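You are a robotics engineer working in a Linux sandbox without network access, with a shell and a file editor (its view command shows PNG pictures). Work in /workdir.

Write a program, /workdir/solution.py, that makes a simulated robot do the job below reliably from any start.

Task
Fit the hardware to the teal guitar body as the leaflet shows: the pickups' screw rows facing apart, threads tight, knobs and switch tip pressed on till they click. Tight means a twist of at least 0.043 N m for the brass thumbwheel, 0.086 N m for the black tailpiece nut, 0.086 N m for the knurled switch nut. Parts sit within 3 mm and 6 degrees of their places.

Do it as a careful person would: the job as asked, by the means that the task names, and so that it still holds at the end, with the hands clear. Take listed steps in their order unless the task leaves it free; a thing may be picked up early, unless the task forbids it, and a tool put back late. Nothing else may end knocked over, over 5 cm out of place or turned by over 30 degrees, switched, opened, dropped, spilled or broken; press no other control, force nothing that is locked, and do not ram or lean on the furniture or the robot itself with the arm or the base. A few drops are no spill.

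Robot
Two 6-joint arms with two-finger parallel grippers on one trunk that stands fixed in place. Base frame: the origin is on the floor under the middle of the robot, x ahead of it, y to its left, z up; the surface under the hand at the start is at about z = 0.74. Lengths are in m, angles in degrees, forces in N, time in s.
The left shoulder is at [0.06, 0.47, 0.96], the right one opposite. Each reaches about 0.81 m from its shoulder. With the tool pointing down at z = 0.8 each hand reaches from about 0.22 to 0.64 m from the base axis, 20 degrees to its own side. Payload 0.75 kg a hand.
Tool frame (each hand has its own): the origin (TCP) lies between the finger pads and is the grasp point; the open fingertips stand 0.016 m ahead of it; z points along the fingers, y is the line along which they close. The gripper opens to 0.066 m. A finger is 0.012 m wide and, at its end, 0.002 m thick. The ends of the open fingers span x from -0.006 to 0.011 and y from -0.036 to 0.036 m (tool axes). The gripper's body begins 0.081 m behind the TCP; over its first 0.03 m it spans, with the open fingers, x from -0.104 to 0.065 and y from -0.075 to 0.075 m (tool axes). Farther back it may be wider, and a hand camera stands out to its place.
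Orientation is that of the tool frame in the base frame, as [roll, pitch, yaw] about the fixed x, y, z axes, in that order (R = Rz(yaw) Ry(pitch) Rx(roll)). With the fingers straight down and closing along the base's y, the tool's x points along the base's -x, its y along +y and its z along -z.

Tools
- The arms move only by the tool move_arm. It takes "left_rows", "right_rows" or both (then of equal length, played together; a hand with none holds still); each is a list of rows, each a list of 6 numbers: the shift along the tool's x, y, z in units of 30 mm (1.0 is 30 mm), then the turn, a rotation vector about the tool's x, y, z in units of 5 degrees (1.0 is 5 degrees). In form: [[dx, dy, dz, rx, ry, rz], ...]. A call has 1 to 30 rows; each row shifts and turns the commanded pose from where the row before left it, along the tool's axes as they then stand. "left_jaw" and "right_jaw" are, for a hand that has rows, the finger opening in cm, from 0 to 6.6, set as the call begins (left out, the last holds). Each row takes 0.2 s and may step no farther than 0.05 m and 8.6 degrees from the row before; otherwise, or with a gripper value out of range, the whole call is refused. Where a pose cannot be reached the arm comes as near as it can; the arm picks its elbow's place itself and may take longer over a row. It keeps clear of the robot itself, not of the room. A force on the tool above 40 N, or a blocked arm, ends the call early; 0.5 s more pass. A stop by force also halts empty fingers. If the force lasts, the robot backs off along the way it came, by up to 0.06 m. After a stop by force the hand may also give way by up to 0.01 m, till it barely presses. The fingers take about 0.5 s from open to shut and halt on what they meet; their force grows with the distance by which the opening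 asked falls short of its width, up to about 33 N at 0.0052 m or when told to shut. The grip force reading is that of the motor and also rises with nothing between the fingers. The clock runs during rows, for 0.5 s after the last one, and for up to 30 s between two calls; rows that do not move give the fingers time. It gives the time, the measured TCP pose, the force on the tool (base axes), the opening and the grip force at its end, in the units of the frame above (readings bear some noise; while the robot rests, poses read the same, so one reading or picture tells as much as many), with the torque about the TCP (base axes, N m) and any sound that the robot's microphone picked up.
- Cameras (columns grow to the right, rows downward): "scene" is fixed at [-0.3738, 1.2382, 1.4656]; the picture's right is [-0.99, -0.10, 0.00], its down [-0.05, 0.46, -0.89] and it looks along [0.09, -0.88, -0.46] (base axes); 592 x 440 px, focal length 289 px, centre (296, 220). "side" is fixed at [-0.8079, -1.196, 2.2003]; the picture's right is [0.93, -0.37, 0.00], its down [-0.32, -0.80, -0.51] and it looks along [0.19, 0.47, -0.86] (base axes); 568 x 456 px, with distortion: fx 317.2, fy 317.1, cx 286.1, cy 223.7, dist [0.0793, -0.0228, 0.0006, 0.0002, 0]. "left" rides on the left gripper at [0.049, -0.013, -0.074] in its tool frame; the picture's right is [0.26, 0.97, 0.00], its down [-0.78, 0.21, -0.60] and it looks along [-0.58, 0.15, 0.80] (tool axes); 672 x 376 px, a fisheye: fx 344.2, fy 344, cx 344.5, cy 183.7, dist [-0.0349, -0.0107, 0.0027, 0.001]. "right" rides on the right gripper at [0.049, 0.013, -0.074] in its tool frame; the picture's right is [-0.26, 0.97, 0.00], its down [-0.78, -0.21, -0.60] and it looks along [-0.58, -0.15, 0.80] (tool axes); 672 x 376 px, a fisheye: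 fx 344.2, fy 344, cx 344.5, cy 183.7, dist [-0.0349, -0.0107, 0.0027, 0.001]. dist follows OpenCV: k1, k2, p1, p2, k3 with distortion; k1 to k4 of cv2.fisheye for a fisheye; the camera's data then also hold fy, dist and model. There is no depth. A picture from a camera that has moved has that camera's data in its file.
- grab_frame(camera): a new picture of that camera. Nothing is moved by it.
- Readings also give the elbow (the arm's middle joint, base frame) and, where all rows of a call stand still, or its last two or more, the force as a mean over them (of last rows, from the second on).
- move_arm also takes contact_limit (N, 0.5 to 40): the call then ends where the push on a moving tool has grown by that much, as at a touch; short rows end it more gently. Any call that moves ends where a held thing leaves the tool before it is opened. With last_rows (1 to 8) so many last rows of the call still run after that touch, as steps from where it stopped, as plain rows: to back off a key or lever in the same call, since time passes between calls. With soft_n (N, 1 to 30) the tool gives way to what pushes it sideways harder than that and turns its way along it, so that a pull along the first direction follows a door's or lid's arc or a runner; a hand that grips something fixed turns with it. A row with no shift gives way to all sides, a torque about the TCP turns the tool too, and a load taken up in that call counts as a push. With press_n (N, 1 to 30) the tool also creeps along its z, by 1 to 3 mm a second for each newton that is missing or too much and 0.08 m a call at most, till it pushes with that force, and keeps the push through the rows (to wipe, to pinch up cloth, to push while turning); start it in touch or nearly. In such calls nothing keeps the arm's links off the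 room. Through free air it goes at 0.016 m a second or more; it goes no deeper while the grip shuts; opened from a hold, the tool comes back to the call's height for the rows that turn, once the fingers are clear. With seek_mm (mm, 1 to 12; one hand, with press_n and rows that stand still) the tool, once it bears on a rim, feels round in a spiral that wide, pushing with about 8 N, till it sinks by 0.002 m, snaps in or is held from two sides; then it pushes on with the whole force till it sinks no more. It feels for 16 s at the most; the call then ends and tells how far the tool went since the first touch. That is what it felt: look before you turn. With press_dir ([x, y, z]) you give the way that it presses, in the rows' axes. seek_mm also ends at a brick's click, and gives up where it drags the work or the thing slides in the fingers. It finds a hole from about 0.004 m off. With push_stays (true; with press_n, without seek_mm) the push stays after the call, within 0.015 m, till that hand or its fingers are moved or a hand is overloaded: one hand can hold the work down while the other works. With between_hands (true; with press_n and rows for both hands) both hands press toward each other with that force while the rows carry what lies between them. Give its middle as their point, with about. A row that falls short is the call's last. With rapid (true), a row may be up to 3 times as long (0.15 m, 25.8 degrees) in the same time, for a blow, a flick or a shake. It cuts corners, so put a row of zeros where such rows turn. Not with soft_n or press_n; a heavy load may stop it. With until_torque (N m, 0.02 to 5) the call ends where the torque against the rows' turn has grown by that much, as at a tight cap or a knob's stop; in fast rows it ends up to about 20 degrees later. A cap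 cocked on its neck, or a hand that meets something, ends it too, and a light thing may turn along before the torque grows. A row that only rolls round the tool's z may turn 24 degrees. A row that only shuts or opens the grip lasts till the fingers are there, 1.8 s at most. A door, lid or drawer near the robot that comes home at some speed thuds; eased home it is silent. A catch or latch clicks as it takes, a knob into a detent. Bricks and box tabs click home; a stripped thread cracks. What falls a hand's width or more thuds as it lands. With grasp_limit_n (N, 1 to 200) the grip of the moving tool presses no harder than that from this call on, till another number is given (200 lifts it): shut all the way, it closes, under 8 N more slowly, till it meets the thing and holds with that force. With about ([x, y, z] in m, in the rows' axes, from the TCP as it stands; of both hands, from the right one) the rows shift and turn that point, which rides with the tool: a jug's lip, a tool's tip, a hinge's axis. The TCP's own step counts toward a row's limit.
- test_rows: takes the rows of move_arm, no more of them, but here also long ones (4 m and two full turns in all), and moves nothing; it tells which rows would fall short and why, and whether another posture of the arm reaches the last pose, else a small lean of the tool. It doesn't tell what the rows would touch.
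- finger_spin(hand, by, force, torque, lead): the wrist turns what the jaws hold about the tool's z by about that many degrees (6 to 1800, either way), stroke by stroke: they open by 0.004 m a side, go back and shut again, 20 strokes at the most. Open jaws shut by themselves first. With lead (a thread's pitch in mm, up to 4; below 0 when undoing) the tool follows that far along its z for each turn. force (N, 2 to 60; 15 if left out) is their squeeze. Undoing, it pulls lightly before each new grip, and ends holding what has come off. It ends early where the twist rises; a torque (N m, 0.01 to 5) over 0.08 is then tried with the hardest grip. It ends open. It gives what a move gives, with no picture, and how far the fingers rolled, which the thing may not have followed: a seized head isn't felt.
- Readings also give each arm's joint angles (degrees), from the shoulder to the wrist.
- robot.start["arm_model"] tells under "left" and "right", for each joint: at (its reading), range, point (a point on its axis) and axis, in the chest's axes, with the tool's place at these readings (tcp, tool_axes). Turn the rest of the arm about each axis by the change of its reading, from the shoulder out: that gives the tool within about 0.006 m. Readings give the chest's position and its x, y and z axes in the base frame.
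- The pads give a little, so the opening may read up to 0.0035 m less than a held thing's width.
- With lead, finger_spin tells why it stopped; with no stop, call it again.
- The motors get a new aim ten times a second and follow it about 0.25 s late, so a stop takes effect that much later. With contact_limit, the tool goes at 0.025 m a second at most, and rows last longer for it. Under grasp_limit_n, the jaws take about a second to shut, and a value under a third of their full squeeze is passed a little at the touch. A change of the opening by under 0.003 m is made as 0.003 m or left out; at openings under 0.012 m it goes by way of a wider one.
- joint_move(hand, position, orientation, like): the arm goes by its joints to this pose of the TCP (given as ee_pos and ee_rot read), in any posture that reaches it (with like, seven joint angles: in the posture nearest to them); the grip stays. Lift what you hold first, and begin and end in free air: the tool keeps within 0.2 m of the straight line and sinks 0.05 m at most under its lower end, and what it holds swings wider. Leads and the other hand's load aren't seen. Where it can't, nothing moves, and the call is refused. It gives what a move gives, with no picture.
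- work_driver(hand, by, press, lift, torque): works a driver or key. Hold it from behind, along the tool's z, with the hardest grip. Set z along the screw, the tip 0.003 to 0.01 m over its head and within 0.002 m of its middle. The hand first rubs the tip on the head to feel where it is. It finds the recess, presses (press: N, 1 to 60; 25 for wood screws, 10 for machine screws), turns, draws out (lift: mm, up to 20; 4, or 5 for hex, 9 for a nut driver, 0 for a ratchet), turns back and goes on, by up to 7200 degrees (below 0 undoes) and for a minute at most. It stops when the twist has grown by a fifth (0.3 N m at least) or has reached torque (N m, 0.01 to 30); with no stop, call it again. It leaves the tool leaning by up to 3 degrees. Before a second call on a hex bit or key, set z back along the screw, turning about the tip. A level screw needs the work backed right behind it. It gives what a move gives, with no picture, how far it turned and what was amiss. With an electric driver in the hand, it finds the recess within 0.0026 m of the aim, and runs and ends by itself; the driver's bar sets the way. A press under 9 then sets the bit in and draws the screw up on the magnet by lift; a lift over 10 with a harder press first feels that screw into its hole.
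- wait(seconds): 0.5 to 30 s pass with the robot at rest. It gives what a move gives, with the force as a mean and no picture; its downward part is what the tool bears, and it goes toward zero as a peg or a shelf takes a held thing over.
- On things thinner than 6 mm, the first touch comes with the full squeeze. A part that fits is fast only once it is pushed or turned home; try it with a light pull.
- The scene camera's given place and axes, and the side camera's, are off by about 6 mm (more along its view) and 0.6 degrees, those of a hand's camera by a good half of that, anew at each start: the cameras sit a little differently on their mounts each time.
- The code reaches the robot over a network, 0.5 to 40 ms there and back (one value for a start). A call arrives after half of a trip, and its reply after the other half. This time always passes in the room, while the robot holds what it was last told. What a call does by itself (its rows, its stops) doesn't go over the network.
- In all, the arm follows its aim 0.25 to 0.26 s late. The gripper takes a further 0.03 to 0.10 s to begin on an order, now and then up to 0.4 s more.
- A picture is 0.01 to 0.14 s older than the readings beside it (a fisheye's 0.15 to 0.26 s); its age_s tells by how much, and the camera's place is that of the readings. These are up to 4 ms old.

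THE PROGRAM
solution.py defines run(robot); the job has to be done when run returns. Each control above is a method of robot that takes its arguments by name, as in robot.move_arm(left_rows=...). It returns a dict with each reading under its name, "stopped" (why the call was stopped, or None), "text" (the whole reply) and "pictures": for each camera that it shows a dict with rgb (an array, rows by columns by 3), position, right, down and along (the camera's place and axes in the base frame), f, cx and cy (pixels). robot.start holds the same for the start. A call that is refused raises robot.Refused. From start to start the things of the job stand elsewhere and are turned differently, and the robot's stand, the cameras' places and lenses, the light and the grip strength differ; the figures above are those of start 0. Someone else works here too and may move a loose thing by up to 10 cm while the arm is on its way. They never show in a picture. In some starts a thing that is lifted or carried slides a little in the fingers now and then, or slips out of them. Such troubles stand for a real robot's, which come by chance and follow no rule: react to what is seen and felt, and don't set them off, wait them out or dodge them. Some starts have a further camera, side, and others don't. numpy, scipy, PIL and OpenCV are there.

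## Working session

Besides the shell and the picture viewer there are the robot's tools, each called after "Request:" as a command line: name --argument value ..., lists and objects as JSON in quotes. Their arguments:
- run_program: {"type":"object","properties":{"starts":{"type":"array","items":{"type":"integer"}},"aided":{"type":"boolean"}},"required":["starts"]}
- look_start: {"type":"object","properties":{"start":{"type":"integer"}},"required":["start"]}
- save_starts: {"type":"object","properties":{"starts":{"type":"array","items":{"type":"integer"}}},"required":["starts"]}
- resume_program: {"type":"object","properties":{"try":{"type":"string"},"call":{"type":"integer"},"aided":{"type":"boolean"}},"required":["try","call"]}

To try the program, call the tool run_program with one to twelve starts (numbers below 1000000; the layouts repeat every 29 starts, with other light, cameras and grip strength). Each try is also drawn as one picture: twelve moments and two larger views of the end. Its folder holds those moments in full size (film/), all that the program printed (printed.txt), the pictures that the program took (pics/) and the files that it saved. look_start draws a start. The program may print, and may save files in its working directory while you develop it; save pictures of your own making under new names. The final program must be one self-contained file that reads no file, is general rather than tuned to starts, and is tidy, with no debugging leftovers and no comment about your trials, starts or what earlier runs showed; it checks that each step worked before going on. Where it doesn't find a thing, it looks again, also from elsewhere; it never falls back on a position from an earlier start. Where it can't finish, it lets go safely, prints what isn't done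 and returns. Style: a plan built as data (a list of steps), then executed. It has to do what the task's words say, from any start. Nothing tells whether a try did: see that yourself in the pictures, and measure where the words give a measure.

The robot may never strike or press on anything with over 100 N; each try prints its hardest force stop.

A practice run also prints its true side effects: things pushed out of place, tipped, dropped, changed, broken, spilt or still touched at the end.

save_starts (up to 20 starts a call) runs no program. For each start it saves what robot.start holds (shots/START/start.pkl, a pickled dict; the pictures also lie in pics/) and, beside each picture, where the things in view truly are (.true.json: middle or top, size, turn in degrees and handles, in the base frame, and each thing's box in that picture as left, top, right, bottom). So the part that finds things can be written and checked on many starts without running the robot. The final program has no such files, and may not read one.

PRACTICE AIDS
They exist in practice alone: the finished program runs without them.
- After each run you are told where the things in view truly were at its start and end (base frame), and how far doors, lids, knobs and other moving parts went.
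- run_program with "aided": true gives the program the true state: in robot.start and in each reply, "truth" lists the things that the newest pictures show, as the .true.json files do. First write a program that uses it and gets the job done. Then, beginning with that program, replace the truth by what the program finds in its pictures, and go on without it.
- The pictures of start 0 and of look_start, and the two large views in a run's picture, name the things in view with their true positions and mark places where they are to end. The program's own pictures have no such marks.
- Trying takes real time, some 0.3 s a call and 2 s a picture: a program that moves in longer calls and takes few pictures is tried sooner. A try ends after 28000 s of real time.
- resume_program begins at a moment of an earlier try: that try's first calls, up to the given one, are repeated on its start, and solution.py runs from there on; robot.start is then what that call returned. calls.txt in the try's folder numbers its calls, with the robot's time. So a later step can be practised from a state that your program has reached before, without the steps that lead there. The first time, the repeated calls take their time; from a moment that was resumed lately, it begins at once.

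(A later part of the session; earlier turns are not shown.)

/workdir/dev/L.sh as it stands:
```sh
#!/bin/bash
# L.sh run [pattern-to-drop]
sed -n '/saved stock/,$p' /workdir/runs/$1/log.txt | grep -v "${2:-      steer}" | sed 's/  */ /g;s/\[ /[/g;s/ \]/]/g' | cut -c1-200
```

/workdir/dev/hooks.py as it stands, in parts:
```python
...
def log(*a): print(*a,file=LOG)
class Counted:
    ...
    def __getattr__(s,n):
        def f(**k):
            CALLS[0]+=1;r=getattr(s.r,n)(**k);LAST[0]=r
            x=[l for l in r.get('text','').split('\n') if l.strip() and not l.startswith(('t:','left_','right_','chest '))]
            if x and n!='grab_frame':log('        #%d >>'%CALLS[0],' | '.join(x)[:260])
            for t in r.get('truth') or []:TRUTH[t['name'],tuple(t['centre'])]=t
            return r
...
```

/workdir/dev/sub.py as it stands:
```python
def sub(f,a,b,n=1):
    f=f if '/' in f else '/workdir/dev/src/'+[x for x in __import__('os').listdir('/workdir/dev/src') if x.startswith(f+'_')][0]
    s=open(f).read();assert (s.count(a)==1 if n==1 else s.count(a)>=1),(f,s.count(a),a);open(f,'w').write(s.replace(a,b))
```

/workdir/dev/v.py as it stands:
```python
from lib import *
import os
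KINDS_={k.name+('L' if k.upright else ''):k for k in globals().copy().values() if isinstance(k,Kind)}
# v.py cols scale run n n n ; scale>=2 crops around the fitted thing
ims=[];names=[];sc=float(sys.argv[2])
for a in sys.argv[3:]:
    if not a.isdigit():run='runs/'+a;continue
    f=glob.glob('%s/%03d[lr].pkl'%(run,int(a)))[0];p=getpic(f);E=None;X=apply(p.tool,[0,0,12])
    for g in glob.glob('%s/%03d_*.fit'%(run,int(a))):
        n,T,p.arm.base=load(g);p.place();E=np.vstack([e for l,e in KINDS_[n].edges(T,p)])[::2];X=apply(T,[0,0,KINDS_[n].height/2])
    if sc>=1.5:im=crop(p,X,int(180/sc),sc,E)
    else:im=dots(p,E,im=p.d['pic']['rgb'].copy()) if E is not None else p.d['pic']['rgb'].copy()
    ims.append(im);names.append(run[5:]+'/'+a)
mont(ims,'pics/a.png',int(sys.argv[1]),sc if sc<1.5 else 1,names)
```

```bash
cd /workdir; dev/L.sh 020_start2; dev/L.sh 020_start5
```

```text
== saved stock call 73
STEP 10 output jack
 leg right relay cost 3.4 lean 0 t102 #73 gap 66.0 ff 0 F [9. 2. -1.] 
 #74 >> left joints allow a turn about the tool's z of: [180.0, -160.0]
 #75 >> right joints allow a turn about the tool's z of: [170.0, -170.0]
 inspect p36 output jack [0.4 1.5 -0.8 -0. -0. 0.] 74/114
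 #77 >> right joints allow a turn about the tool's z of: [170.0, -170.0]
 #78 >> right joints allow a turn about the tool's z of: [170.0, -170.0]
 at [0.69 -0.55 0.06 0.11 -0.94 0.54] t148 #78 gap 30.2 ff 0 F [3. -1. 6.] 
 #79 >> right joints allow a turn about the tool's z of: [170.0, -170.0]
 shut [0.71 -0.46 0.26 0.11 -0.94 0.54] t150 #79 gap 22.4 ff 26 F [3. 0. 10.] 
TROUBLE the fingers missed the output jack
 #80 >> right joints allow a turn about the tool's z of: [170.0, -170.0]
 #81 >> right joints allow a turn about the tool's z of: [170.0, -170.0]
 #82 >> right joints allow a turn about the tool's z of: [170.0, -170.0]
 truth []
== saved 10 call 83
STEP 11 control panel
 leg right last cost 1.6 lean 7 t153 #83 gap 34.3 ff 0 F [-1. -0. -9.] 
 #84 >> right joints allow a turn about the tool's z of: [260.0, -80.0]
 inspect p38 control panel [-1.4 -7.5 -1.7 0.3 -0.1 0.3] 176/182
 #86 >> right joints allow a turn about the tool's z of: [260.0, -80.0]
 #87 >> right joints allow a turn about the tool's z of: [260.0, -80.0]
 #88 >> right joints allow a turn about the tool's z of: [260.0, -80.0]
 #89 >> right joints allow a turn about the tool's z of: [260.0, -80.0]
 at [-0.47 -0.41 0.23 -0.83 0.58 -0.28] t163 #89 gap 49.9 ff 0 F [-4. 0. -2.] 
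 #90 >> right joints allow a turn about the tool's z of: [260.0, -80.0]
 shut [0.33 -0.55 -0.08 -0.88 0.48 0.12] t165 #90 gap 33.0 ff 26 F [1. -0. -1.] 
 #91 >> right joints allow a turn about the tool's z of: [210.0, -130.0]
 body [-0.25 0.23 -0.88 -0.05 0.01 0.02] 65 71
 in hand p39 control panel [2.1 -0.7 -0.3 -0.1 0.8 1.9] 39/204
 #93 >> right joints allow a turn about the tool's z of: [210.0, -130.0]
 #94 >> right joints allow a turn about the tool's z of: [210.0, -130.0]
 #95 >> right joints allow a turn about the tool's z of: [210.0, -130.0]
 #96 >> right joints allow a turn about the tool's z of: [210.0, -130.0]
 #97 >> right joints allow a turn about the tool's z of: [210.0, -130.0]
 #98 >> right joints allow a turn about the tool's z of: [210.0, -130.0]
 #99 >> right joints allow a turn about the tool's z of: [210.0, -130.0]
 over [0.06 0.38 17.08 0.41 -0.03 -0.11] t178 #99 gap 33.0 ff 26 F [-10. -19. -2.] 
 #100 >> right joints allow a turn about the tool's z of: [210.0, -130.0]
 in [-0.65 0.56 10.79 0.7 -0.24 -0.1] t179 #100 gap 33.0 ff 26 F [6. 12. 4.] 
 #101 >> right joints allow a turn about the tool's z of: [210.0, -130.0]
 down [-0.15 2.07 7.23 1. -0.35 -0.04] t180 #101 gap 32.8 ff 25 F [-10. -16. 7.] 
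 #102 >> right joints allow a turn about the tool's z of: [210.0, -130.0]
 #103 >> right joints allow a turn about the tool's z of: [210.0, -130.0]
 body [-0.24 0.23 0.2 0.01 0.1 -0.09] 66 71
 in hand p40 control panel [0.2 0. -0.1 0. -2.1 1.] 15/200
 #105 >> right joints allow a turn about the tool's z of: [210.0, -130.0]
 #106 >> right joints allow a turn about the tool's z of: [210.0, -130.0]
 #107 >> right joints allow a turn about the tool's z of: [210.0, -130.0]
 #108 >> right joints allow a turn about the tool's z of: [210.0, -130.0]
 over [-0.61 -0.14 16.66 -0.28 0.46 0.3] t188 #108 gap 32.8 ff 25 F [5. 9. 1.] 
 #109 >> right joints allow a turn about the tool's z of: [210.0, -130.0]
 in [-0.61 -0.79 11.01 -0.19 0.35 0.14] t189 #109 gap 32.8 ff 26 F [3. 6. 1.] 
 #110 >> right joints allow a turn about the tool's z of: [210.0, -130.0]
 down [-0.36 1.43 6.68 0.21 0.15 0.18] t190 #110 gap 32.8 ff 26 F [-6. -11. 9.] 
 #111 >> right joints allow a turn about the tool's z of: [210.0, -130.0]
 #112 >> right joints allow a turn about the tool's z of: [210.0, -130.0]
 body [0.34 -0.42 -0.54 -0.04 0.04 -0.04] 70 76
 in hand p41 control panel [0.7 -0.2 0.5 -0.1 0.2 1.1] 19/207
 #114 >> right joints allow a turn about the tool's z of: [210.0, -130.0]
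 #115 >> right joints allow a turn about the tool's z of: [210.0, -130.0]
 #116 >> right joints allow a turn about the tool's z of: [210.0, -130.0]
 #117 >> right joints allow a turn about the tool's z of: [210.0, -130.0]
 #118 >> right joints allow a turn about the tool's z of: [210.0, -130.0]
 over [-0.55 -0.41 16.09 -0.48 0.57 0.15] t199 #118 gap 32.8 ff 26 F [-11. -18. -1.] 
 #119 >> right joints allow a turn about the tool's z of: [210.0, -130.0]
 #120 >> right joints allow a turn about the tool's z of: [210.0, -130.0]
 in [-0.45 -0.31 10.89 -0.49 0.66 0.14] t201 #120 gap 32.8 ff 26 F [2. 3. 1.] 
 #121 >> right joints allow a turn about the tool's z of: [210.0, -130.0]
 down [0.34 1. 6.58 0.2 0.17 -0.09] t203 #121 gap 32.8 ff 25 F [7. 12. 12.] 
 #122 >> right joints allow a turn about the tool's z of: [210.0, -130.0]
 #123 >> right joints allow a turn about the tool's z of: [210.0, -130.0]
 body [-0.39 0.45 0.38 -0.02 0.1 -0.01] 70 76
 in hand p42 control panel [2.6 -0.2 0.6 -0.1 2. 0.9] 22/204
 #125 >> right joints allow a turn about the tool's z of: [210.0, -130.0]
 #126 >> right joints allow a turn about the tool's z of: [210.0, -130.0]
 over [2. 1.37 20.87 0.33 -0.22 0.07] t209 #126 gap 32.8 ff 26 F [3. 7. 2.] 
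 #127 >> right joints allow a turn about the tool's z of: [210.0, -130.0]
 #128 >> right joints allow a turn about the tool's z of: [210.0, -130.0]
 in [-1.36 -1.54 8.21 0. 0.06 -0.] t212 #128 gap 32.8 ff 25 F [-7. -13. -0.] 
 #129 >> right joints allow a turn about the tool's z of: [210.0, -130.0]
 down [-0.03 1.81 6.07 0.41 -0.14 0.18] t212 #129 gap 32.8 ff 26 F [-12. -20. 5.] 
 #130 >> right joints allow a turn about the tool's z of: [210.0, -130.0]
TROUBLE the control panel would not go into its place
 #131 >> right joints allow a turn about the tool's z of: [210.0, -130.0]
 #132 >> right joints allow a turn about the tool's z of: [210.0, -130.0]
 #133 >> right joints allow a turn about the tool's z of: [210.0, -130.0]
 truth [([-37.0, -98.0, 13.0], [-17, 43], -82.0, 10)]
== saved 11 call 134
STEP 12 knob
 leg right last cost 0.8 lean 7 t218 #134 gap 44.7 ff 0 F [1. 1. -7.] 
 #135 >> right joints allow a turn about the tool's z of: [170.0, -170.0]
 inspect p44 knob [0.6 1.4 0.2 -0. -0. 0.] 30/41
 #137 >> right joints allow a turn about the tool's z of: [170.0, -170.0]
 #138 >> right joints allow a turn about the tool's z of: [170.0, -170.0]
 #139 >> right joints allow a turn about the tool's z of: [170.0, -170.0]
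 at [-0.77 -0.47 -0.5 0. 0.15 0.52] t227 #139 gap 34.8 ff 0 F [-2. -2. -2.] 
 #140 >> right joints allow a turn about the tool's z of: [170.0, -170.0]
 shut [-1.38 -0.45 -0.54 0.01 -0.04 0.62] t229 #140 gap 17.7 ff 26 F [2. -1. 1.] 
 #141 >> right joints allow a turn about the tool's z of: [160.0, -190.0]
 body [-1.32 5.3 0.35 -0.05 0.01 -0.73] 10 51
 in hand p45 knob [-1.5 -0. -0.2 -0. 0. 0.] 18/53
 #143 >> right joints allow a turn about the tool's z of: [160.0, -190.0]
 #144 >> right joints allow a turn about the tool's z of: [150.0, -190.0]
 #145 >> right joints allow a turn about the tool's z of: [160.0, -190.0]
 #146 >> right joints allow a turn about the tool's z of: [160.0, -190.0]
 #147 >> right joints allow a turn about the tool's z of: [150.0, -190.0]
 #148 >> right joints allow a turn about the tool's z of: [150.0, -190.0]
 #149 >> right joints allow a turn about the tool's z of: [160.0, -190.0]
 over [-0.12 -0.69 11.23 -0.02 -0.05 -0.23] t241 #149 gap 17.7 ff 26 F [3. 7. 1.] 
 #150 >> right joints allow a turn about the tool's z of: [150.0, -190.0]
 #151 >> right joints allow a turn about the tool's z of: [150.0, -190.0]
 in [-0.45 1.78 7.58 0.59 0.15 -0.15] t243 #151 gap 17.7 ff 26 F [-9. -17. -1.] 
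 #152 >> right joints allow a turn about the tool's z of: [150.0, -190.0]
 #153 >> right joints allow a turn about the tool's z of: [150.0, -190.0]
 down [0.52 -1.58 -0.1 0.39 0.13 -0.22] t245 #153 gap 17.7 ff 26 F [4. 7. 3.] 
 #154 >> right joints allow a turn about the tool's z of: [150.0, -190.0]
 #155 >> right joints allow a turn about the tool's z of: [150.0, -190.0]
 press 6 [2.9 -9.52 -18.2 -1.8 -0.51 -0.39] t247 #155 gap 17.7 ff 26 F [1. 2. 8.] 
 #156 >> right joints allow a turn about the tool's z of: [150.0, -190.0]
 press 12 [5.79 -11.5 -23.98 -2.6 -1.03 -0.53] t248 #156 gap 16.9 ff 26 F [1. 1. 25.] 
 #157 >> right joints allow a turn about the tool's z of: [150.0, -190.0]
 press 18 [7.14 -12.13 -24.06 -2.78 -1.23 -0.34] t249 #157 gap 16.9 ff 26 F [-7. -11. 33.] 
 #158 >> right joints allow a turn about the tool's z of: [150.0, -190.0] | stops so far: 1, the hardest at 40 N | stopped in row 3 (right hand): the force on the tool passed its limit at 40 N (the re
 #159 >> right joints allow a turn about the tool's z of: [150.0, -190.0] | stops so far: 1, the hardest at 40 N
 press 24 [7.34 -12.53 -24.35 -2.89 -1.23 -0.54] t251 #159 gap 16.9 ff 26 F [6. 10. 2.] 
 #160 >> right joints allow a turn about the tool's z of: [160.0, -190.0] | stops so far: 2, the hardest at 46 N | stopped in row 3 (right hand): the force on the tool passed its limit at 46 N (the re
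 #161 >> right joints allow a turn about the tool's z of: [160.0, -190.0] | stops so far: 2, the hardest at 46 N
 press 30 [7.49 -12.89 -24.55 -2.87 -1.33 -0.15] t254 #161 gap 16.9 ff 26 F [6. 11. 3.] 
 #162 >> right joints allow a turn about the tool's z of: [160.0, -190.0] | stops so far: 2, the hardest at 46 N
 let up [7.2 -11.55 -21.7 -2.77 -1.32 -0.13] t256 #162 gap 16.9 ff 26 F [-5. -8. -4.] 
TROUBLE the knob did not click
 #163 >> right joints allow a turn about the tool's z of: [160.0, -190.0] | stops so far: 2, the hardest at 46 N
 #164 >> right joints allow a turn about the tool's z of: [160.0, -190.0] | stops so far: 2, the hardest at 46 N
 #165 >> right joints allow a turn about the tool's z of: [160.0, -190.0] | stops so far: 2, the hardest at 46 N
 truth [([-27.0, -99.0, 36.0], [20, 52], 55.0, 45)]
== saved 12 call 166
STEP 13 knob
 leg right last cost 2.2 lean 7 t260 #166 gap 28.9 ff 0 F [-1. -0. -6.] 
 #167 >> right joints allow a turn about the tool's z of: [170.0, -170.0] | stops so far: 2, the hardest at 46 N
 inspect p47 knob [1.5 2. 0.4 -0. -0. -0.] 26/41
 #169 >> right joints allow a turn about the tool's z of: [170.0, -170.0] | stops so far: 2, the hardest at 46 N
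 #170 >> right joints allow a turn about the tool's z of: [170.0, -170.0] | stops so far: 2, the hardest at 46 N
 at [-0.6 -0.7 -0.3 0.19 0.16 -0.01] t267 #170 gap 34.8 ff 0 F [-10. -2. 5.] 
 #171 >> right joints allow a turn about the tool's z of: [170.0, -170.0] | stops so far: 2, the hardest at 46 N
 shut [-1.41 -1.64 0.17 0.08 0.04 -0.21] t268 #171 gap 17.9 ff 26 F [-10. -2. 3.] 
 #172 >> right joints allow a turn about the tool's z of: [170.0, -170.0] | stops so far: 2, the hardest at 46 N
 body [0.59 -4.31 -0.16 0.03 -0. 0.46] 3 69
 in hand p48 knob [-1.5 0.1 -0. 0. 0. -0.] 17/53
 #174 >> right joints allow a turn about the tool's z of: [170.0, -170.0] | stops so far: 2, the hardest at 46 N
 #175 >> right joints allow a turn about the tool's z of: [170.0, -170.0] | stops so far: 2, the hardest at 46 N
 #176 >> right joints allow a turn about the tool's z of: [170.0, -170.0] | stops so far: 2, the hardest at 46 N
 #177 >> right joints allow a turn about the tool's z of: [170.0, -170.0] | stops so far: 2, the hardest at 46 N
 #178 >> right joints allow a turn about the tool's z of: [170.0, -170.0] | stops so far: 2, the hardest at 46 N
 over [0.16 0.47 12.13 -0.12 -0.19 -0.19] t279 #178 gap 17.9 ff 26 F [1. 3. -1.] 
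 #179 >> right joints allow a turn about the tool's z of: [170.0, -170.0] | stops so far: 2, the hardest at 46 N
 in [0.24 0.11 6.85 0.08 -0.2 -0.25] t280 #179 gap 17.9 ff 26 F [6. 10. 3.] 
 #180 >> right joints allow a turn about the tool's z of: [170.0, -170.0] | stops so far: 2, the hardest at 46 N
 down [0.07 0.18 2.76 0.28 -0.2 -0.3] t281 #180 gap 17.9 ff 26 F [4. 8. 3.] 
 #181 >> right joints allow a turn about the tool's z of: [170.0, -170.0] | stops so far: 2, the hardest at 46 N
 #182 >> right joints allow a turn about the tool's z of: [170.0, -170.0] | stops so far: 2, the hardest at 46 N
 press 6 [-0. -10.67 -21.05 -2.64 -0.15 -0.58] t283 #182 gap 17.9 ff 26 F [2. 3. 4.] 
 #183 >> right joints allow a turn about the tool's z of: [170.0, -170.0] | stops so far: 2, the hardest at 46 N
 press 12 [1.48 -17.25 -40.57 -4.64 -0.18 -0.78] t284 #183 gap 16.9 ff 26 F [-1. -4. 18.] 
 #184 >> right joints allow a turn about the tool's z of: [170.0, -170.0] | stops so far: 2, the hardest at 46 N
 press 18 [1.61 -17.44 -40.58 -4.65 -0.27 -0.89] t285 #184 gap 16.6 ff 26 F [1. 1. 37.] 
 #185 >> right joints allow a turn about the tool's z of: [170.0, -170.0] | stops so far: 3, the hardest at 46 N | stopped in row 3 (right hand): the force on the tool passed its limit at 42 N (the re
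 #186 >> right joints allow a turn about the tool's z of: [170.0, -170.0] | stops so far: 3, the hardest at 46 N
 press 24 [1.53 -17.01 -40.89 -4.55 -0.27 -0.9] t287 #186 gap 16.4 ff 25 F [6. 13. 3.] 
 #187 >> right joints allow a turn about the tool's z of: [170.0, -170.0] | stops so far: 4, the hardest at 54 N | stopped in row 3 (right hand): the force on the tool passed its limit at 54 N (the re
 #188 >> right joints allow a turn about the tool's z of: [170.0, -170.0] | stops so far: 4, the hardest at 54 N
 press 30 [1.49 -16.88 -40.89 -4.44 -0.28 -0.71] t290 #188 gap 16.4 ff 26 F [5. 12. 3.] 
 #189 >> right joints allow a turn about the tool's z of: [170.0, -170.0] | stops so far: 4, the hardest at 54 N
 let up [1.55 -17.03 -38.29 -4.64 -0.27 -0.77] t291 #189 gap 16.4 ff 26 F [-4. -9. -4.] 
TROUBLE the knob did not click
 #190 >> right joints allow a turn about the tool's z of: [170.0, -170.0] | stops so far: 4, the hardest at 54 N
 #191 >> right joints allow a turn about the tool's z of: [170.0, -170.0] | stops so far: 4, the hardest at 54 N
 #192 >> right joints allow a turn about the tool's z of: [170.0, -170.0] | stops so far: 4, the hardest at 54 N
 truth [([-82.0, -107.0, 18.0], [2, 34], -52.0, 133), ([-28.0, -98.0, 35.0], [19, 52], 48.0, 47)]
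== saved 13 call 193
== saved stock call 73
STEP 11 control panel
 leg right last cost 4.0 lean 21 t100 #73 gap 65.9 ff 0 F [10. 2. -1.] 
 #74 >> left joints allow a turn about the tool's z of: [180.0, -160.0]
 #75 >> right joints allow a turn about the tool's z of: [200.0, -140.0]
 inspect p36 control panel [1.2 1.7 -1.1 -0. -0.1 0.] 125/138
 #77 >> right joints allow a turn about the tool's z of: [200.0, -140.0]
 #78 >> right joints allow a turn about the tool's z of: [200.0, -140.0]
 #79 >> right joints allow a turn about the tool's z of: [200.0, -140.0]
 at [-0.38 -0.39 -0.14 0.4 -0.23 -0.09] t148 #79 gap 49.9 ff 0 F [-8. -8. 4.] 
 #80 >> right joints allow a turn about the tool's z of: [200.0, -140.0]
 shut [-1. 0.12 -0.17 0.36 -0.13 0.] t150 #80 gap 32.8 ff 28 F [-3. -3. 6.] 
 #81 >> right joints allow a turn about the tool's z of: [80.0, -260.0]
 #82 >> right joints allow a turn about the tool's z of: [40.0, -310.0]
 body [-0.55 0.06 -0.71 -0.08 -0.03 0.12] 48 56
 in hand p37 control panel [-0.7 -0.2 -0.1 0. -0.5 0.4] 113/153
 #84 >> right joints allow a turn about the tool's z of: [40.0, -300.0]
 #85 >> right joints allow a turn about the tool's z of: [40.0, -300.0]
 #86 >> right joints allow a turn about the tool's z of: [40.0, -310.0]
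 #87 >> right joints allow a turn about the tool's z of: [40.0, -310.0]
 #88 >> right joints allow a turn about the tool's z of: [40.0, -310.0]
 #89 >> right joints allow a turn about the tool's z of: [40.0, -310.0]
 #90 >> right joints allow a turn about the tool's z of: [40.0, -310.0]
 over [-0.36 -1.21 17.96 0.2 -0.5 -0.11] t167 #90 gap 32.8 ff 28 F [-13. -20. 0.] 
 #91 >> right joints allow a turn about the tool's z of: [40.0, -300.0]
 in [0.94 0.64 10.67 0.2 -0.41 -0.03] t168 #91 gap 32.8 ff 27 F [2. 6. 4.] 
 #92 >> right joints allow a turn about the tool's z of: [40.0, -300.0]
 #93 >> right joints allow a turn about the tool's z of: [40.0, -300.0]
 down [-0.21 -0.62 3.06 -0.2 -0.23 -0.09] t170 #93 gap 32.8 ff 27 F [-2. -5. 8.] 
 #94 >> right joints allow a turn about the tool's z of: [40.0, -300.0]
 #95 >> right joints allow a turn about the tool's z of: [40.0, -300.0]
 #96 >> right joints allow a turn about the tool's z of: [40.0, -300.0]
 #97 >> right joints allow a turn about the tool's z of: [40.0, -310.0]
 body [-0.13 0.43 2.02 -0.06 -0.14 -0.12] 80 84
 released p38 control panel [0.4 -0.2 -0.4 0.4 -1. 0.1] 126/135
 truth [([-87.0, -105.0, 0.0], [-16, 16], 98.0, 0)]
== saved 11 call 98
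STEP 14 knob
 leg right relay cost 3.0 lean 0 t175 #98 gap 65.8 ff 0 F [-0. 1. -6.] 
 #99 >> right joints allow a turn about the tool's z of: [170.0, -170.0]
 inspect p39 knob [-0.4 1.9 -0.3 0. 0. -0.] 35/40
 #101 >> right joints allow a turn about the tool's z of: [170.0, -170.0]
 #102 >> right joints allow a turn about the tool's z of: [170.0, -170.0]
 at [0.72 -0.41 0.24 -0.09 -0.68 -0.12] t185 #102 gap 34.7 ff 0 F [3. 1. 6.] 
 #103 >> right joints allow a turn about the tool's z of: [170.0, -170.0]
 shut [1.21 -0.52 0.64 -0.09 -0.58 -0.12] t187 #103 gap 17.8 ff 27 F [-1. -0. 4.] 
 #104 >> right joints allow a turn about the tool's z of: [170.0, -170.0]
 body [0.21 -0.14 -1.45 0.08 0.08 -0.06] 123 127
 in hand p40 knob [-0.1 0.2 -0. 0. -0. -0.] 14/50
 #106 >> right joints allow a turn about the tool's z of: [170.0, -170.0]
 #107 >> right joints allow a turn about the tool's z of: [170.0, -170.0]
 put [0.29 1.2 2.53 -0.15 0.01 -0.54] t194 #107 gap 17.8 ff 28 F [-11. -19. 3.] 
 #108 >> right joints allow a turn about the tool's z of: [170.0, -170.0]
 #109 >> right joints allow a turn about the tool's z of: [170.0, -170.0]
 leg left last cost 0.0 lean 0 t139 #109 gap 65.9 ff 0 F [9. -2. -2.] 
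 #110 >> right joints allow a turn about the tool's z of: [160.0, -180.0]
 #111 >> left joints allow a turn about the tool's z of: [170.0, -170.0]
 body [1.16 -0.18 0.05 0.05 0.04 -0.05] 226 235
 inspect p41 knob [-0.1 1.4 0.9 -0. -0.1 0.] 17/42
TROUBLE the knob is not where it was
 #113 >> right joints allow a turn about the tool's z of: [160.0, -180.0]
 #114 >> right joints allow a turn about the tool's z of: [160.0, -180.0]
 #115 >> right joints allow a turn about the tool's z of: [160.0, -180.0]
 truth []
== saved 14 call 116
STEP 15 knob
 leg right last cost 2.4 lean 14 t211 #116 gap 37.8 ff 0 F [3. 0. -8.] 
 #117 >> left joints allow a turn about the tool's z of: [180.0, -160.0]
 #118 >> right joints allow a turn about the tool's z of: [250.0, -100.0]
 inspect p43 knob [-0.4 1.2 0.6 0. -0. -0.] 23/37
 #120 >> right joints allow a turn about the tool's z of: [250.0, -100.0]
 #121 >> right joints allow a turn about the tool's z of: [250.0, -90.0]
 #122 >> right joints allow a turn about the tool's z of: [250.0, -90.0]
 #123 >> right joints allow a turn about the tool's z of: [250.0, -90.0]
 #124 >> right joints allow a turn about the tool's z of: [250.0, -90.0]
 at [-0.33 0.23 0.24 -0.6 0.17 0.78] t225 #124 gap 34.7 ff 0 F [5. -0. -9.] 
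 #125 >> right joints allow a turn about the tool's z of: [250.0, -90.0]
 shut [-0.74 1.66 0.33 -0.6 0.56 0.78] t227 #125 gap 17.9 ff 27 F [5. -1. -3.] 
 #126 >> right joints allow a turn about the tool's z of: [170.0, -170.0]
 body [-0.71 0.14 -0.27 0.02 -0.01 0.13] 70 72
 in hand p44 knob [-1.5 0.3 -0.2 0.1 0. -0.] 18/46
 #128 >> right joints allow a turn about the tool's z of: [170.0, -170.0]
 #129 >> right joints allow a turn about the tool's z of: [170.0, -170.0]
 #130 >> right joints allow a turn about the tool's z of: [170.0, -170.0]
 #131 >> right joints allow a turn about the tool's z of: [170.0, -170.0]
 #132 >> right joints allow a turn about the tool's z of: [170.0, -170.0]
 #133 >> right joints allow a turn about the tool's z of: [170.0, -170.0]
 over [0.17 -0.1 12.35 -0.15 -0.36 -0.2] t239 #133 gap 17.9 ff 27 F [-8. -16. -0.] 
 #134 >> right joints allow a turn about the tool's z of: [170.0, -170.0]
 in [0.87 4.52 9.56 1.34 -0.46 -0.2] t240 #134 gap 17.8 ff 26 F [10. 19. 9.] 
 #136 >> right joints allow a turn about the tool's z of: [170.0, -170.0] | the right tool went since the first touch: [-0.003, -0.0019, -0.0044] | stopped in row 2 (right hand): it sank and bears aga
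 #137 >> right joints allow a turn about the tool's z of: [170.0, -170.0]
 seek [-0.72 1.55 5.2 2.54 -0.83 0.24] t256 #137 gap 17.4 ff 27 F [3. 6. 1.] 
 #138 >> right joints allow a turn about the tool's z of: [170.0, -170.0]
 #139 >> right joints allow a turn about the tool's z of: [170.0, -170.0]
 down [0.12 2.84 5.31 3.14 -0.73 0.37] t258 #139 gap 17.4 ff 27 F [4. 9. 7.] 
 #140 >> right joints allow a turn about the tool's z of: [170.0, -170.0]
 #141 >> right joints allow a turn about the tool's z of: [170.0, -170.0]
 press 6 [0.41 2.1 5.21 2.94 -0.83 0.44] t260 #141 gap 17.4 ff 27 F [-4. -8. 8.] 
 #142 >> right joints allow a turn about the tool's z of: [170.0, -170.0]
 press 12 [0.46 2.01 5.01 2.94 -0.83 0.54] t261 #142 gap 17.4 ff 26 F [1. 4. 19.] 
 #143 >> right joints allow a turn about the tool's z of: [170.0, -170.0] | heard: snap
 press 18 [0.36 -4.62 -7.31 1.34 -0.82 0.45] t262 #143 gap 17.3 ff 27 F [-4. -6. 21.] 
 #144 >> right joints allow a turn about the tool's z of: [170.0, -170.0] | stops so far: 1, the hardest at 51 N | stopped in row 3 (right hand): the force on the tool passed its limit at 51 N (the re
 #145 >> right joints allow a turn about the tool's z of: [170.0, -170.0] | stops so far: 1, the hardest at 51 N
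 press 24 [0.23 -4.53 -7.22 1.34 -0.63 0.3] t265 #145 gap 17.0 ff 27 F [4. 9. 2.] 
 #146 >> right joints allow a turn about the tool's z of: [170.0, -170.0] | stops so far: 2, the hardest at 51 N | stopped in row 3 (right hand): the force on the tool passed its limit at 46 N (the re
 #147 >> right joints allow a turn about the tool's z of: [170.0, -170.0] | stops so far: 2, the hardest at 51 N
 press 30 [0.24 -4.59 -7.22 1.44 -0.54 0.13] t267 #147 gap 17.0 ff 27 F [4. 7. 2.] 
 #148 >> right joints allow a turn about the tool's z of: [170.0, -170.0] | stops so far: 2, the hardest at 51 N
 let up [-0.16 -4.64 -6.22 1.34 -0.63 0.3] t269 #148 gap 16.8 ff 27 F [-1. -1. -4.] 
TROUBLE the knob did not click
 #149 >> right joints allow a turn about the tool's z of: [170.0, -170.0] | stops so far: 2, the hardest at 51 N
 #150 >> right joints allow a turn about the tool's z of: [170.0, -170.0] | stops so far: 2, the hardest at 51 N
 #151 >> right joints allow a turn about the tool's z of: [170.0, -170.0] | stops so far: 2, the hardest at 51 N
 truth [([-29.0, -98.0, 15.0], [5, 24], -138.0, 0)]
== saved 15 call 152
STEP 10 output jack
 leg right relay cost 3.5 lean 7 t273 #152 gap 28.8 ff 0 F [2. 1. -9.] 
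 #153 >> right joints allow a turn about the tool's z of: [170.0, -170.0] | stops so far: 2, the hardest at 51 N
 inspect p47 output jack [4.1 1.5 -0.4 0.1 -0.1 0.] 75/114
 #155 >> right joints allow a turn about the tool's z of: [170.0, -170.0] | stops so far: 2, the hardest at 51 N
 #156 >> right joints allow a turn about the tool's z of: [170.0, -170.0] | stops so far: 2, the hardest at 51 N
 #157 >> right joints allow a turn about the tool's z of: [170.0, -170.0] | stops so far: 2, the hardest at 51 N
 #158 >> right joints allow a turn about the tool's z of: [170.0, -170.0] | stops so far: 2, the hardest at 51 N
 #159 >> right joints allow a turn about the tool's z of: [170.0, -170.0] | stops so far: 2, the hardest at 51 N
 at [-1.31 -0.33 -0.61 -0.08 -0.22 -0.41] t283 #159 gap 29.8 ff 0 F [4. 2. 2.] 
 #160 >> right joints allow a turn about the tool's z of: [170.0, -170.0] | stops so far: 2, the hardest at 51 N
 shut [-0.38 -0.62 0.28 -0.07 -0.52 -0.32] t285 #160 gap 22.6 ff 27 F [8. 4. 4.] 
TROUBLE the fingers missed the output jack
 #161 >> right joints allow a turn about the tool's z of: [170.0, -170.0] | stops so far: 2, the hardest at 51 N
 #162 >> right joints allow a turn about the tool's z of: [170.0, -170.0] | stops so far: 2, the hardest at 51 N
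 #163 >> right joints allow a turn about the tool's z of: [170.0, -170.0] | stops so far: 2, the hardest at 51 N
 truth []
== saved 10 call 164
```

```bash
cd /workdir; PYTHONPATH=dev python3 - <<'E'
from sub import sub
sub('dev/hooks.py',"('t:','left_','right_','chest ')","('t:','left_','right_','chest ','left joints','right joints','stops so far')")
E
cat > dev/L.sh <<'E'
#!/bin/bash
# L.sh run [pattern-to-drop]
sed -n '/saved stock/,$p' /workdir/runs/$1/log.txt | sed -E 's/(left|right) joints allow[^]]*\]( \| )?//;s/stops so far[^|]*(\| )?//' | grep -v '>> *$' | grep -v "${2:-      steer}" | sed 's/  */ /g;s/\[ /[/g;s/ \]/]/g;s/; the commanded.*//' | cut -c1-170
E
dev/L.sh 020_start3; dev/L.sh 020_start4; dev/L.sh 020_start1 | awk '!/stroke /{print;n=0} /stroke /{n++; if(n%6==1)print}'
```

```text
== saved stock call 73
STEP 17 switch plate
 leg right last cost 0.7 lean 7 t98 #73 gap 65.9 ff 0 F [10. 3. -2.] 
 inspect p36 switch plate [0.5 0.8 -0.2 -0. 0.1 0.] 103/103
 at [-0.8 0.57 -0.83 -0.05 0.11 -0.21] t149 #82 gap 49.9 ff 0 F [13. 3. 3.] 
 shut [-0.16 2.37 -0.79 -0.26 -0.18 -0.21] t150 #83 gap 30.4 ff 33 F [10. 4. 5.] 
 body [-0.91 0.34 0.79 0.03 0.07 0.01] 56 58
 in hand p37 switch plate [0.8 -0. 0.1 -0. 5.5 0.] 4/82
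 over [0.98 2. 17.89 0.76 -0.09 0.05] t157 #87 gap 30.4 ff 33 F [-4. -3. 9.] 
 in [1.13 3.47 15.34 1.36 -0.09 -0.05] t158 #88 gap 30.4 ff 32 F [6. 4. 13.] 
 #90 >> the right tool went since the first touch: [-0.0039, -0.0016, -0.0071] | stopped in row 2 (right hand): the held thing left the tool
 seek [-0.03 -0.64 8.1 0.36 -0.1 -0.05] t162 #91 gap 6.1 ff 33 F [-8. -5. -2.] 
 down [0.14 -0.4 7.9 0.36 -0.1 -0.05] t162 #92 gap 6.1 ff 33 F [-22. -16. 11.] 
 #94 >> stopped in row 7 (right hand): the arm was blocked
TROUBLE the right arm was stopped on its way: stopped in row 7 (right hand): the arm was blocked
 truth []
== saved 17 call 99
STEP 18 switch nut
TROUBLE no arm can bring the switch nut to its place
 truth []
== saved 18 call 103
STEP 19 switch tip
TROUBLE no arm can bring the switch tip to its place
 truth []
== saved 19 call 107
== saved stock call 73
STEP 17 switch plate
TROUBLE no arm can bring the switch plate to its place
 truth []
== saved 17 call 73
STEP 18 switch nut
 leg right last cost 2.2 lean 7 t100 #73 gap 66.0 ff 0 F [12. 3. -1.] 
 inspect p36 switch nut [0.4 -0.3 -1.1 -0. 0. -0.] 76/78
 at [-0.53 -0.47 -0.38 -0.09 -0.03 -0.34] t150 #81 gap 35.0 ff 0 F [-13. -7. 1.] 
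 shut [-0.99 -0.21 -0.48 0.22 -0.04 -0.34] t152 #82 gap 17.2 ff 33 F [-8. -6. 2.] 
 body [0.92 -0.96 -0.47 0.01 -0. 0.12] 46 47
 in hand p37 switch nut [-1.6 0.1 -0.8 0. -0.2 -0.] 47/61
 over [0.03 -0.46 11.63 -0.9 0.06 -0.13] t160 #89 gap 17.2 ff 33 F [1. -0. 0.] 
 in [-0.87 0.51 6.01 -0.8 0.16 0.03] t162 #91 gap 16.8 ff 33 F [10. 8. 6.] 
 down [-0.87 0.51 6.01 -0.81 0.16 0.13] t164 #93 gap 16.8 ff 33 F [8. 9. 5.] 
 strokes -150 150 lean 0
 stroke 299 [-0.53 1.05 -1.86] 0.03 t178 #99 gap 16.9 ff 17 F [-14. -10. -0.] 
 stroke 598 [-0.72 0.29 -1.36] 0.04 t188 #102 gap 17.9 ff 19 F [-5. -3. 4.] 
 stroke 897 [6.38 -1.83 9.21] 0.02 t200 #106 gap 0.0 ff 12 F [-5. -3. 2.] 
TROUBLE the fingers lost the switch nut
 truth [([146.0, 96.0, 10.0], [6, 13], -48.0, 0)]
== saved 18 call 110
STEP 19 switch tip
 leg right last cost 11.9 lean 42 t204 #110 gap 12.0 ff 0 F [-18. -14. -1.] 
 inspect p39 switch tip [1.2 0.4 0.2 0. -0. -0.1] 34/35
 at [0.89 -0.58 0.32 0.3 -0.45 -0.1] t225 #120 gap 27.8 ff 0 F [11. -2. -4.] 
 shut [0.67 0.18 0.64 0.21 -0.45 0.12] t226 #121 gap 10.6 ff 33 F [8. -2. 0.] 
 body [-2.23 3.41 0.37 -0.02 -0. -0.2] 167 173
 in hand p40 switch tip [0.3 -0.2 0.2 -0. 1.6 0.1] 20/25
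 put [0.07 -2.64 -1.55 -0.2 0.43 -0.32] t239 #127 gap 10.6 ff 34 F [-4. -12. 9.] 
 #129 >> right hand out of reach, approached as far as the arm can: row 4 (row 4: the arm would meet the robot's body; short by 0.005 m and 0.0 degrees) | 
 leg right last cost 1.7 lean 7 t242 #129 gap 18.5 ff 0 F [7. 11. -10.] 
 body [0.02 -2.28 -0.29 -0.06 0.17 0.28] 181 189
 inspect p41 switch tip [0.4 -0. 0.3 0. -0. -0.] 35/35
 at [0.76 0.1 0.62 -0.16 0.13 0.17] t254 #136 gap 28.0 ff 0 F [-10. -12. 0.] 
 shut [0.32 0.01 0.47 -0.16 0.13 0.17] t256 #137 gap 10.3 ff 34 F [-6. -7. 2.] 
 body [1.3 -0.31 -0.57 0.01 0.01 0.19] 56 58
 in hand p42 switch tip [-0.4 -0.1 -0.4 -0.1 0.1 0.] 23/26
 over [-0.41 -1.35 9.57 -0.75 0.04 -0.12] t266 #146 gap 10.3 ff 33 F [13. 10. 3.] 
 in [-0.66 1.85 9.11 -0.35 0.24 -0.09] t267 #147 gap 10.4 ff 33 F [-28. -16. 4.] 
 #149 >> the right tool went since the first touch: [0.001, 0.0011, -0.0044] | stopped in row 2 (right hand): it sank and bears again, or is held from two sides
 seek [-0.87 4.1 4.41 1.12 0.08 0.57] t285 #150 gap 10.2 ff 33 F [5. 3. 2.] 
 down [0.22 0.27 9.06 0.31 0.27 0.52] t287 #152 gap 10.2 ff 33 F [6. 4. -7.] 
 body [-0.62 -0.23 0.19 0.02 0.02 0.04] 54 56
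 in hand p44 switch tip [1.9 -0.2 0.1 -0. -0.1 0.] 16/30
 over [0.29 0.32 10.52 0.2 -0.13 0.45] t294 #160 gap 10.2 ff 33 F [9. 7. 1.] 
 in [0.03 1.41 5.45 0.8 -0.11 0.44] t295 #161 gap 10.2 ff 33 F [19. 12. 5.] 
 down [0.2 1.45 3.64 1. -0.1 0.48] t297 #163 gap 10.2 ff 33 F [21. 14. 10.] 
 press 6 [0.11 1.22 3.72 1. -0. 0.5] t299 #165 gap 10.2 ff 33 F [-10. -6. 5.] 
 press 12 [0.2 1.24 2.98 0.5 -0.01 0.45] t300 #166 gap 10.2 ff 33 F [-15. -10. 19.] 
 #167 >> heard: snap
 press 18 [0.06 -2.08 -5.14 -0.3 -0. 0.46] t302 #167 gap 10.3 ff 33 F [1. 2. 25.] 
 #168 >> stopped in row 3 (right hand): the force on the tool passed its limit at 45 N (the readings are from after the stop)
 press 24 [-0.29 -2.61 -6.44 -0.4 -0. 0.47] t304 #169 gap 10.2 ff 33 F [6. 4. 3.] 
 #170 >> stopped in row 3 (right hand): the force on the tool passed its limit at 51 N (the readings are from after the stop)
 press 30 [-0.32 -2.64 -6.44 -0.3 -0.1 0.46] t306 #171 gap 10.2 ff 33 F [1. 1. 3.] 
 let up [-0.29 -2.66 -4.4 -0.4 -0.1 0.54] t308 #172 gap 10.2 ff 33 F [-12. -8. -7.] 
TROUBLE the switch tip did not click
 truth [([146.0, 96.0, 24.0], [15, 33], -165.0, 1)]
== saved 19 call 176
== saved stock call 73
STEP 7 tailpiece
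 leg left last cost 0.2 lean 0 t116 #73 gap 66.1 ff 0 F [-26. 10. -3.] 
 inspect p36 tailpiece [-0.2 0.4 0.3 0. -0. 0.] 76/77
 at [0.13 -0.32 0.66 -0.73 -0.27 -0.65] t148 #77 gap 31.9 ff 0 F [4. -2. 4.] 
 shut [0.15 -0.56 1.14 -0.73 -0.05 -0.66] t150 #78 gap 17.4 ff 33 F [3. 1. 6.] 
 body [-0.56 0.16 -0.34 0. 0.19 0.09] 60 60
 in hand p37 tailpiece [0.4 -0.1 -0.1 0. 0.3 0.1] 43/43
 over [0.03 0.04 19.15 -0.44 0.44 0.] t160 #84 gap 17.4 ff 32 F [-7. 6. -1.] 
 in [-0.5 0.38 12.77 0.21 -0.01 0.07] t161 #85 gap 17.4 ff 33 F [3. -4. 5.] 
 down [-0.03 -0.12 0.85 0.25 0.09 0.23] t163 #87 gap 17.4 ff 33 F [-7. 6. 5.] 
 body [0.4 -0.8 -0.37 0.01 0.29 -0.19] 70 73
 released p38 tailpiece [-0.3 -0.8 1.4 -0. 0.5 0.4] 56/77
 truth [([-112.0, 0.0, 9.0], [2, 16], -90.0, 0)]
== saved 7 call 92
STEP 8 tailpiece nut
 leg right relay cost 3.4 lean 0 t103 #92 gap 66.1 ff 0 F [11. 3. 0.] 
 inspect p39 tailpiece nut [-0.9 1. -0.2 -0. -0. -0.] 29/48
 at [-0.63 -0.29 0.17 -0.05 0.4 0.12] t179 #98 gap 33.9 ff 0 F [-5. -2. -2.] 
 shut [-1.48 -0.94 -0.33 -0.14 0.31 0.02] t180 #99 gap 16.8 ff 33 F [-1. -1. -1.] 
 body [-0.13 0.13 -0.48 -0.04 0.05 0.21] 103 105
 in hand p40 tailpiece nut [-1.2 0.1 -0. 0. 0. -0.] 20/46
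 put [0.75 -0.29 0.32 0.03 -0. 0.05] t188 #104 gap 16.8 ff 33 F [3. 1. 7.] 
 leg left last cost 0.5 lean 0 t172 #106 gap 65.8 ff 0 F [11. -3. -2.] 
 body [0.41 0.12 -0.66 0.1 0.18 -0.22] 200 200
 inspect p41 tailpiece nut [0.4 1.4 -0.4 0. -0. 0.] 44/49
 at [-0.4 0.2 0.26 0.19 -0.51 -0.17] t205 #115 gap 33.9 ff 0 F [5. -11. 3.] 
 shut [-0.49 0.3 0.37 0.19 -0.51 -0.17] t208 #116 gap 16.5 ff 33 F [-3. 5. 2.] 
 body [-0. 0.71 0.64 0.05 0.06 0.11] 102 104
 in hand p42 tailpiece nut [0.1 -0.2 0.3 -0. -0. 0.] 24/47
 over [0.03 0.31 11.73 0.21 -0.07 -0.19] t214 #120 gap 16.5 ff 33 F [4. -4. 5.] 
 in [-0.21 0.14 6.68 0.02 -0.04 -0.25] t216 #122 gap 16.5 ff 33 F [-1. 2. 8.] 
 down [-0.21 0.1 6.63 0.01 -0.04 -0.25] t216 #123 gap 16.5 ff 33 F [-2. 1. 8.] 
 strokes -102 -150 lean 0
 stroke 47 [1.9 1.27 2.75] 0.06 t230 #132 gap 16.8 ff 16 F [-16. 13. 5.] 
 stroke 330 [1.44 0.81 -0.34] -0.08 t280 #162 gap 16.0 ff 19 F [-10. 13. 3.] 
 stroke 614 [-1.79 2.68 -2.06] -0.09 t326 #191 gap 16.0 ff 18 F [3. -2. 3.] 
 stroke 897 [0.88 1.23 -0.66] -0.07 t366 #216 gap 16.0 ff 18 F [-0. 4. 2.] 
 stroke 1180 [0.31 0.7 0.42] 0.01 t408 #244 gap 16.8 ff 19 F [-10. 11. 6.] 
 stroke 1464 [-0.36 1.43 -1.47] 0.01 t449 #272 gap 16.0 ff 18 F [-1. 1. 0.] 
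 stroke 1746 [-1.65 0.79 0.06] -0.05 t488 #297 gap 17.1 ff 18 F [-3. 6. 3.] 
 stroke 2028 [-1.55 0.9 0.4] 0.01 t523 #317 gap 16.5 ff 19 F [6. -4. 0.] 
 stroke 2310 [0.22 0.59 1.74] -0.2 t558 #337 gap 16.8 ff 18 F [-7. 7. 4.] 
 #350 >> stopped in row 8 (left hand): the held thing left the tool
 #351 >> stopped in row 1 (left hand): the held thing left the tool
 stroke 2454 [7.63 2.32 4.2] 0.0 t583 #351 gap 0.0 ff 26 F [5. -4. 1.] 
TROUBLE the fingers lost the tailpiece nut
 truth [([-110.0, 41.0, 16.0], [9, 22], 64.0, 0)]
== saved 8 call 359
STEP 9 tailpiece nut
 leg right relay cost 3.2 lean 0 t592 #359 gap 36.7 ff 0 F [1. 0. -8.] 
 inspect p45 tailpiece nut [1.6 0.2 -0.4 0. -0. -0.] 39/48
 at [0.14 -0.34 0.36 -0.08 0.04 0.16] t606 #366 gap 33.6 ff 0 F [-12. -8. 0.] 
 shut [-0.46 -0.74 -0.18 0.12 -0.05 0.06] t608 #367 gap 16.5 ff 33 F [-11. -6. -0.] 
 body [-0.43 -4.42 -0.36 -0.08 -0.02 1.44] 96 97
 in hand p46 tailpiece nut [-1. -0.1 -0.1 -0. 0. 0.] 22/44
 put [-0.4 0.02 0.17 0.4 -0.23 -0.46] t614 #371 gap 16.5 ff 33 F [14. 18. -2.] 
 leg left last cost 0.2 lean 0 t598 #373 gap 12.0 ff 0 F [11. -3. -2.] 
 body [0.21 0.2 -0.12 0.13 0.08 -0.29] 147 149
 inspect p47 tailpiece nut [0.5 -0.9 -0.2 0. -0. 0.] 44/49
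 at [-0.28 -0.5 -0.31 0.01 -0.66 -0.33] t631 #381 gap 33.0 ff 0 F [4. -9. 3.] 
 shut [0.33 -0.36 0.5 -0. -0.66 -0.35] t633 #382 gap 16.8 ff 32 F [7. -15. 6.] 
 body [-0.57 0.93 0.58 0.15 0.09 0.38] 59 65
 in hand p48 tailpiece nut [0.9 -0. 0.4 -0. -0. 0.] 25/48
 over [0.15 -0.54 10.94 -0.67 -0.01 -0.29] t640 #388 gap 16.8 ff 33 F [-8. 9. -1.] 
 in [-0.08 -0.15 5.98 0.14 -0.05 -0.22] t641 #389 gap 16.8 ff 33 F [5. -6. 11.] 
 down [-0.01 -0.08 6.08 0.14 -0.05 -0.22] t643 #391 gap 16.8 ff 33 F [-5. 6. 6.] 
 strokes 87 -6 lean 0
 stroke 91 [-1.46 -1.11 0.53] -0.15 t658 #399 gap 16.0 ff 19 F [-0. -1. 9.] 
 stroke 644 [-1.25 1.53 -0.67] -0.07 t694 #415 gap 16.0 ff 18 F [-6. 5. 4.] 
 stroke 1196 [0.43 1.67 -0.01] 0.07 t734 #435 gap 16.8 ff 18 F [-6. 6. 3.] 
 stroke 1749 [0.59 1.82 -0.09] -0.03 t768 #450 gap 16.5 ff 18 F [-6. 5. 6.] 
 stroke 2301 [-2.37 7.65 -0.2] 0.04 t809 #470 gap 3.6 ff 16 F [-11. 15. 12.] 
TROUBLE the fingers lost the tailpiece nut
 truth [([-110.0, -40.0, 16.0], [9, 22], 134.0, 0)]
== saved 9 call 478
```

```bash
cd /workdir; python3 dev/v.py 2 1 020_start3 37 38 020_start2 39 43 36 37
```

```text
(no output)
```

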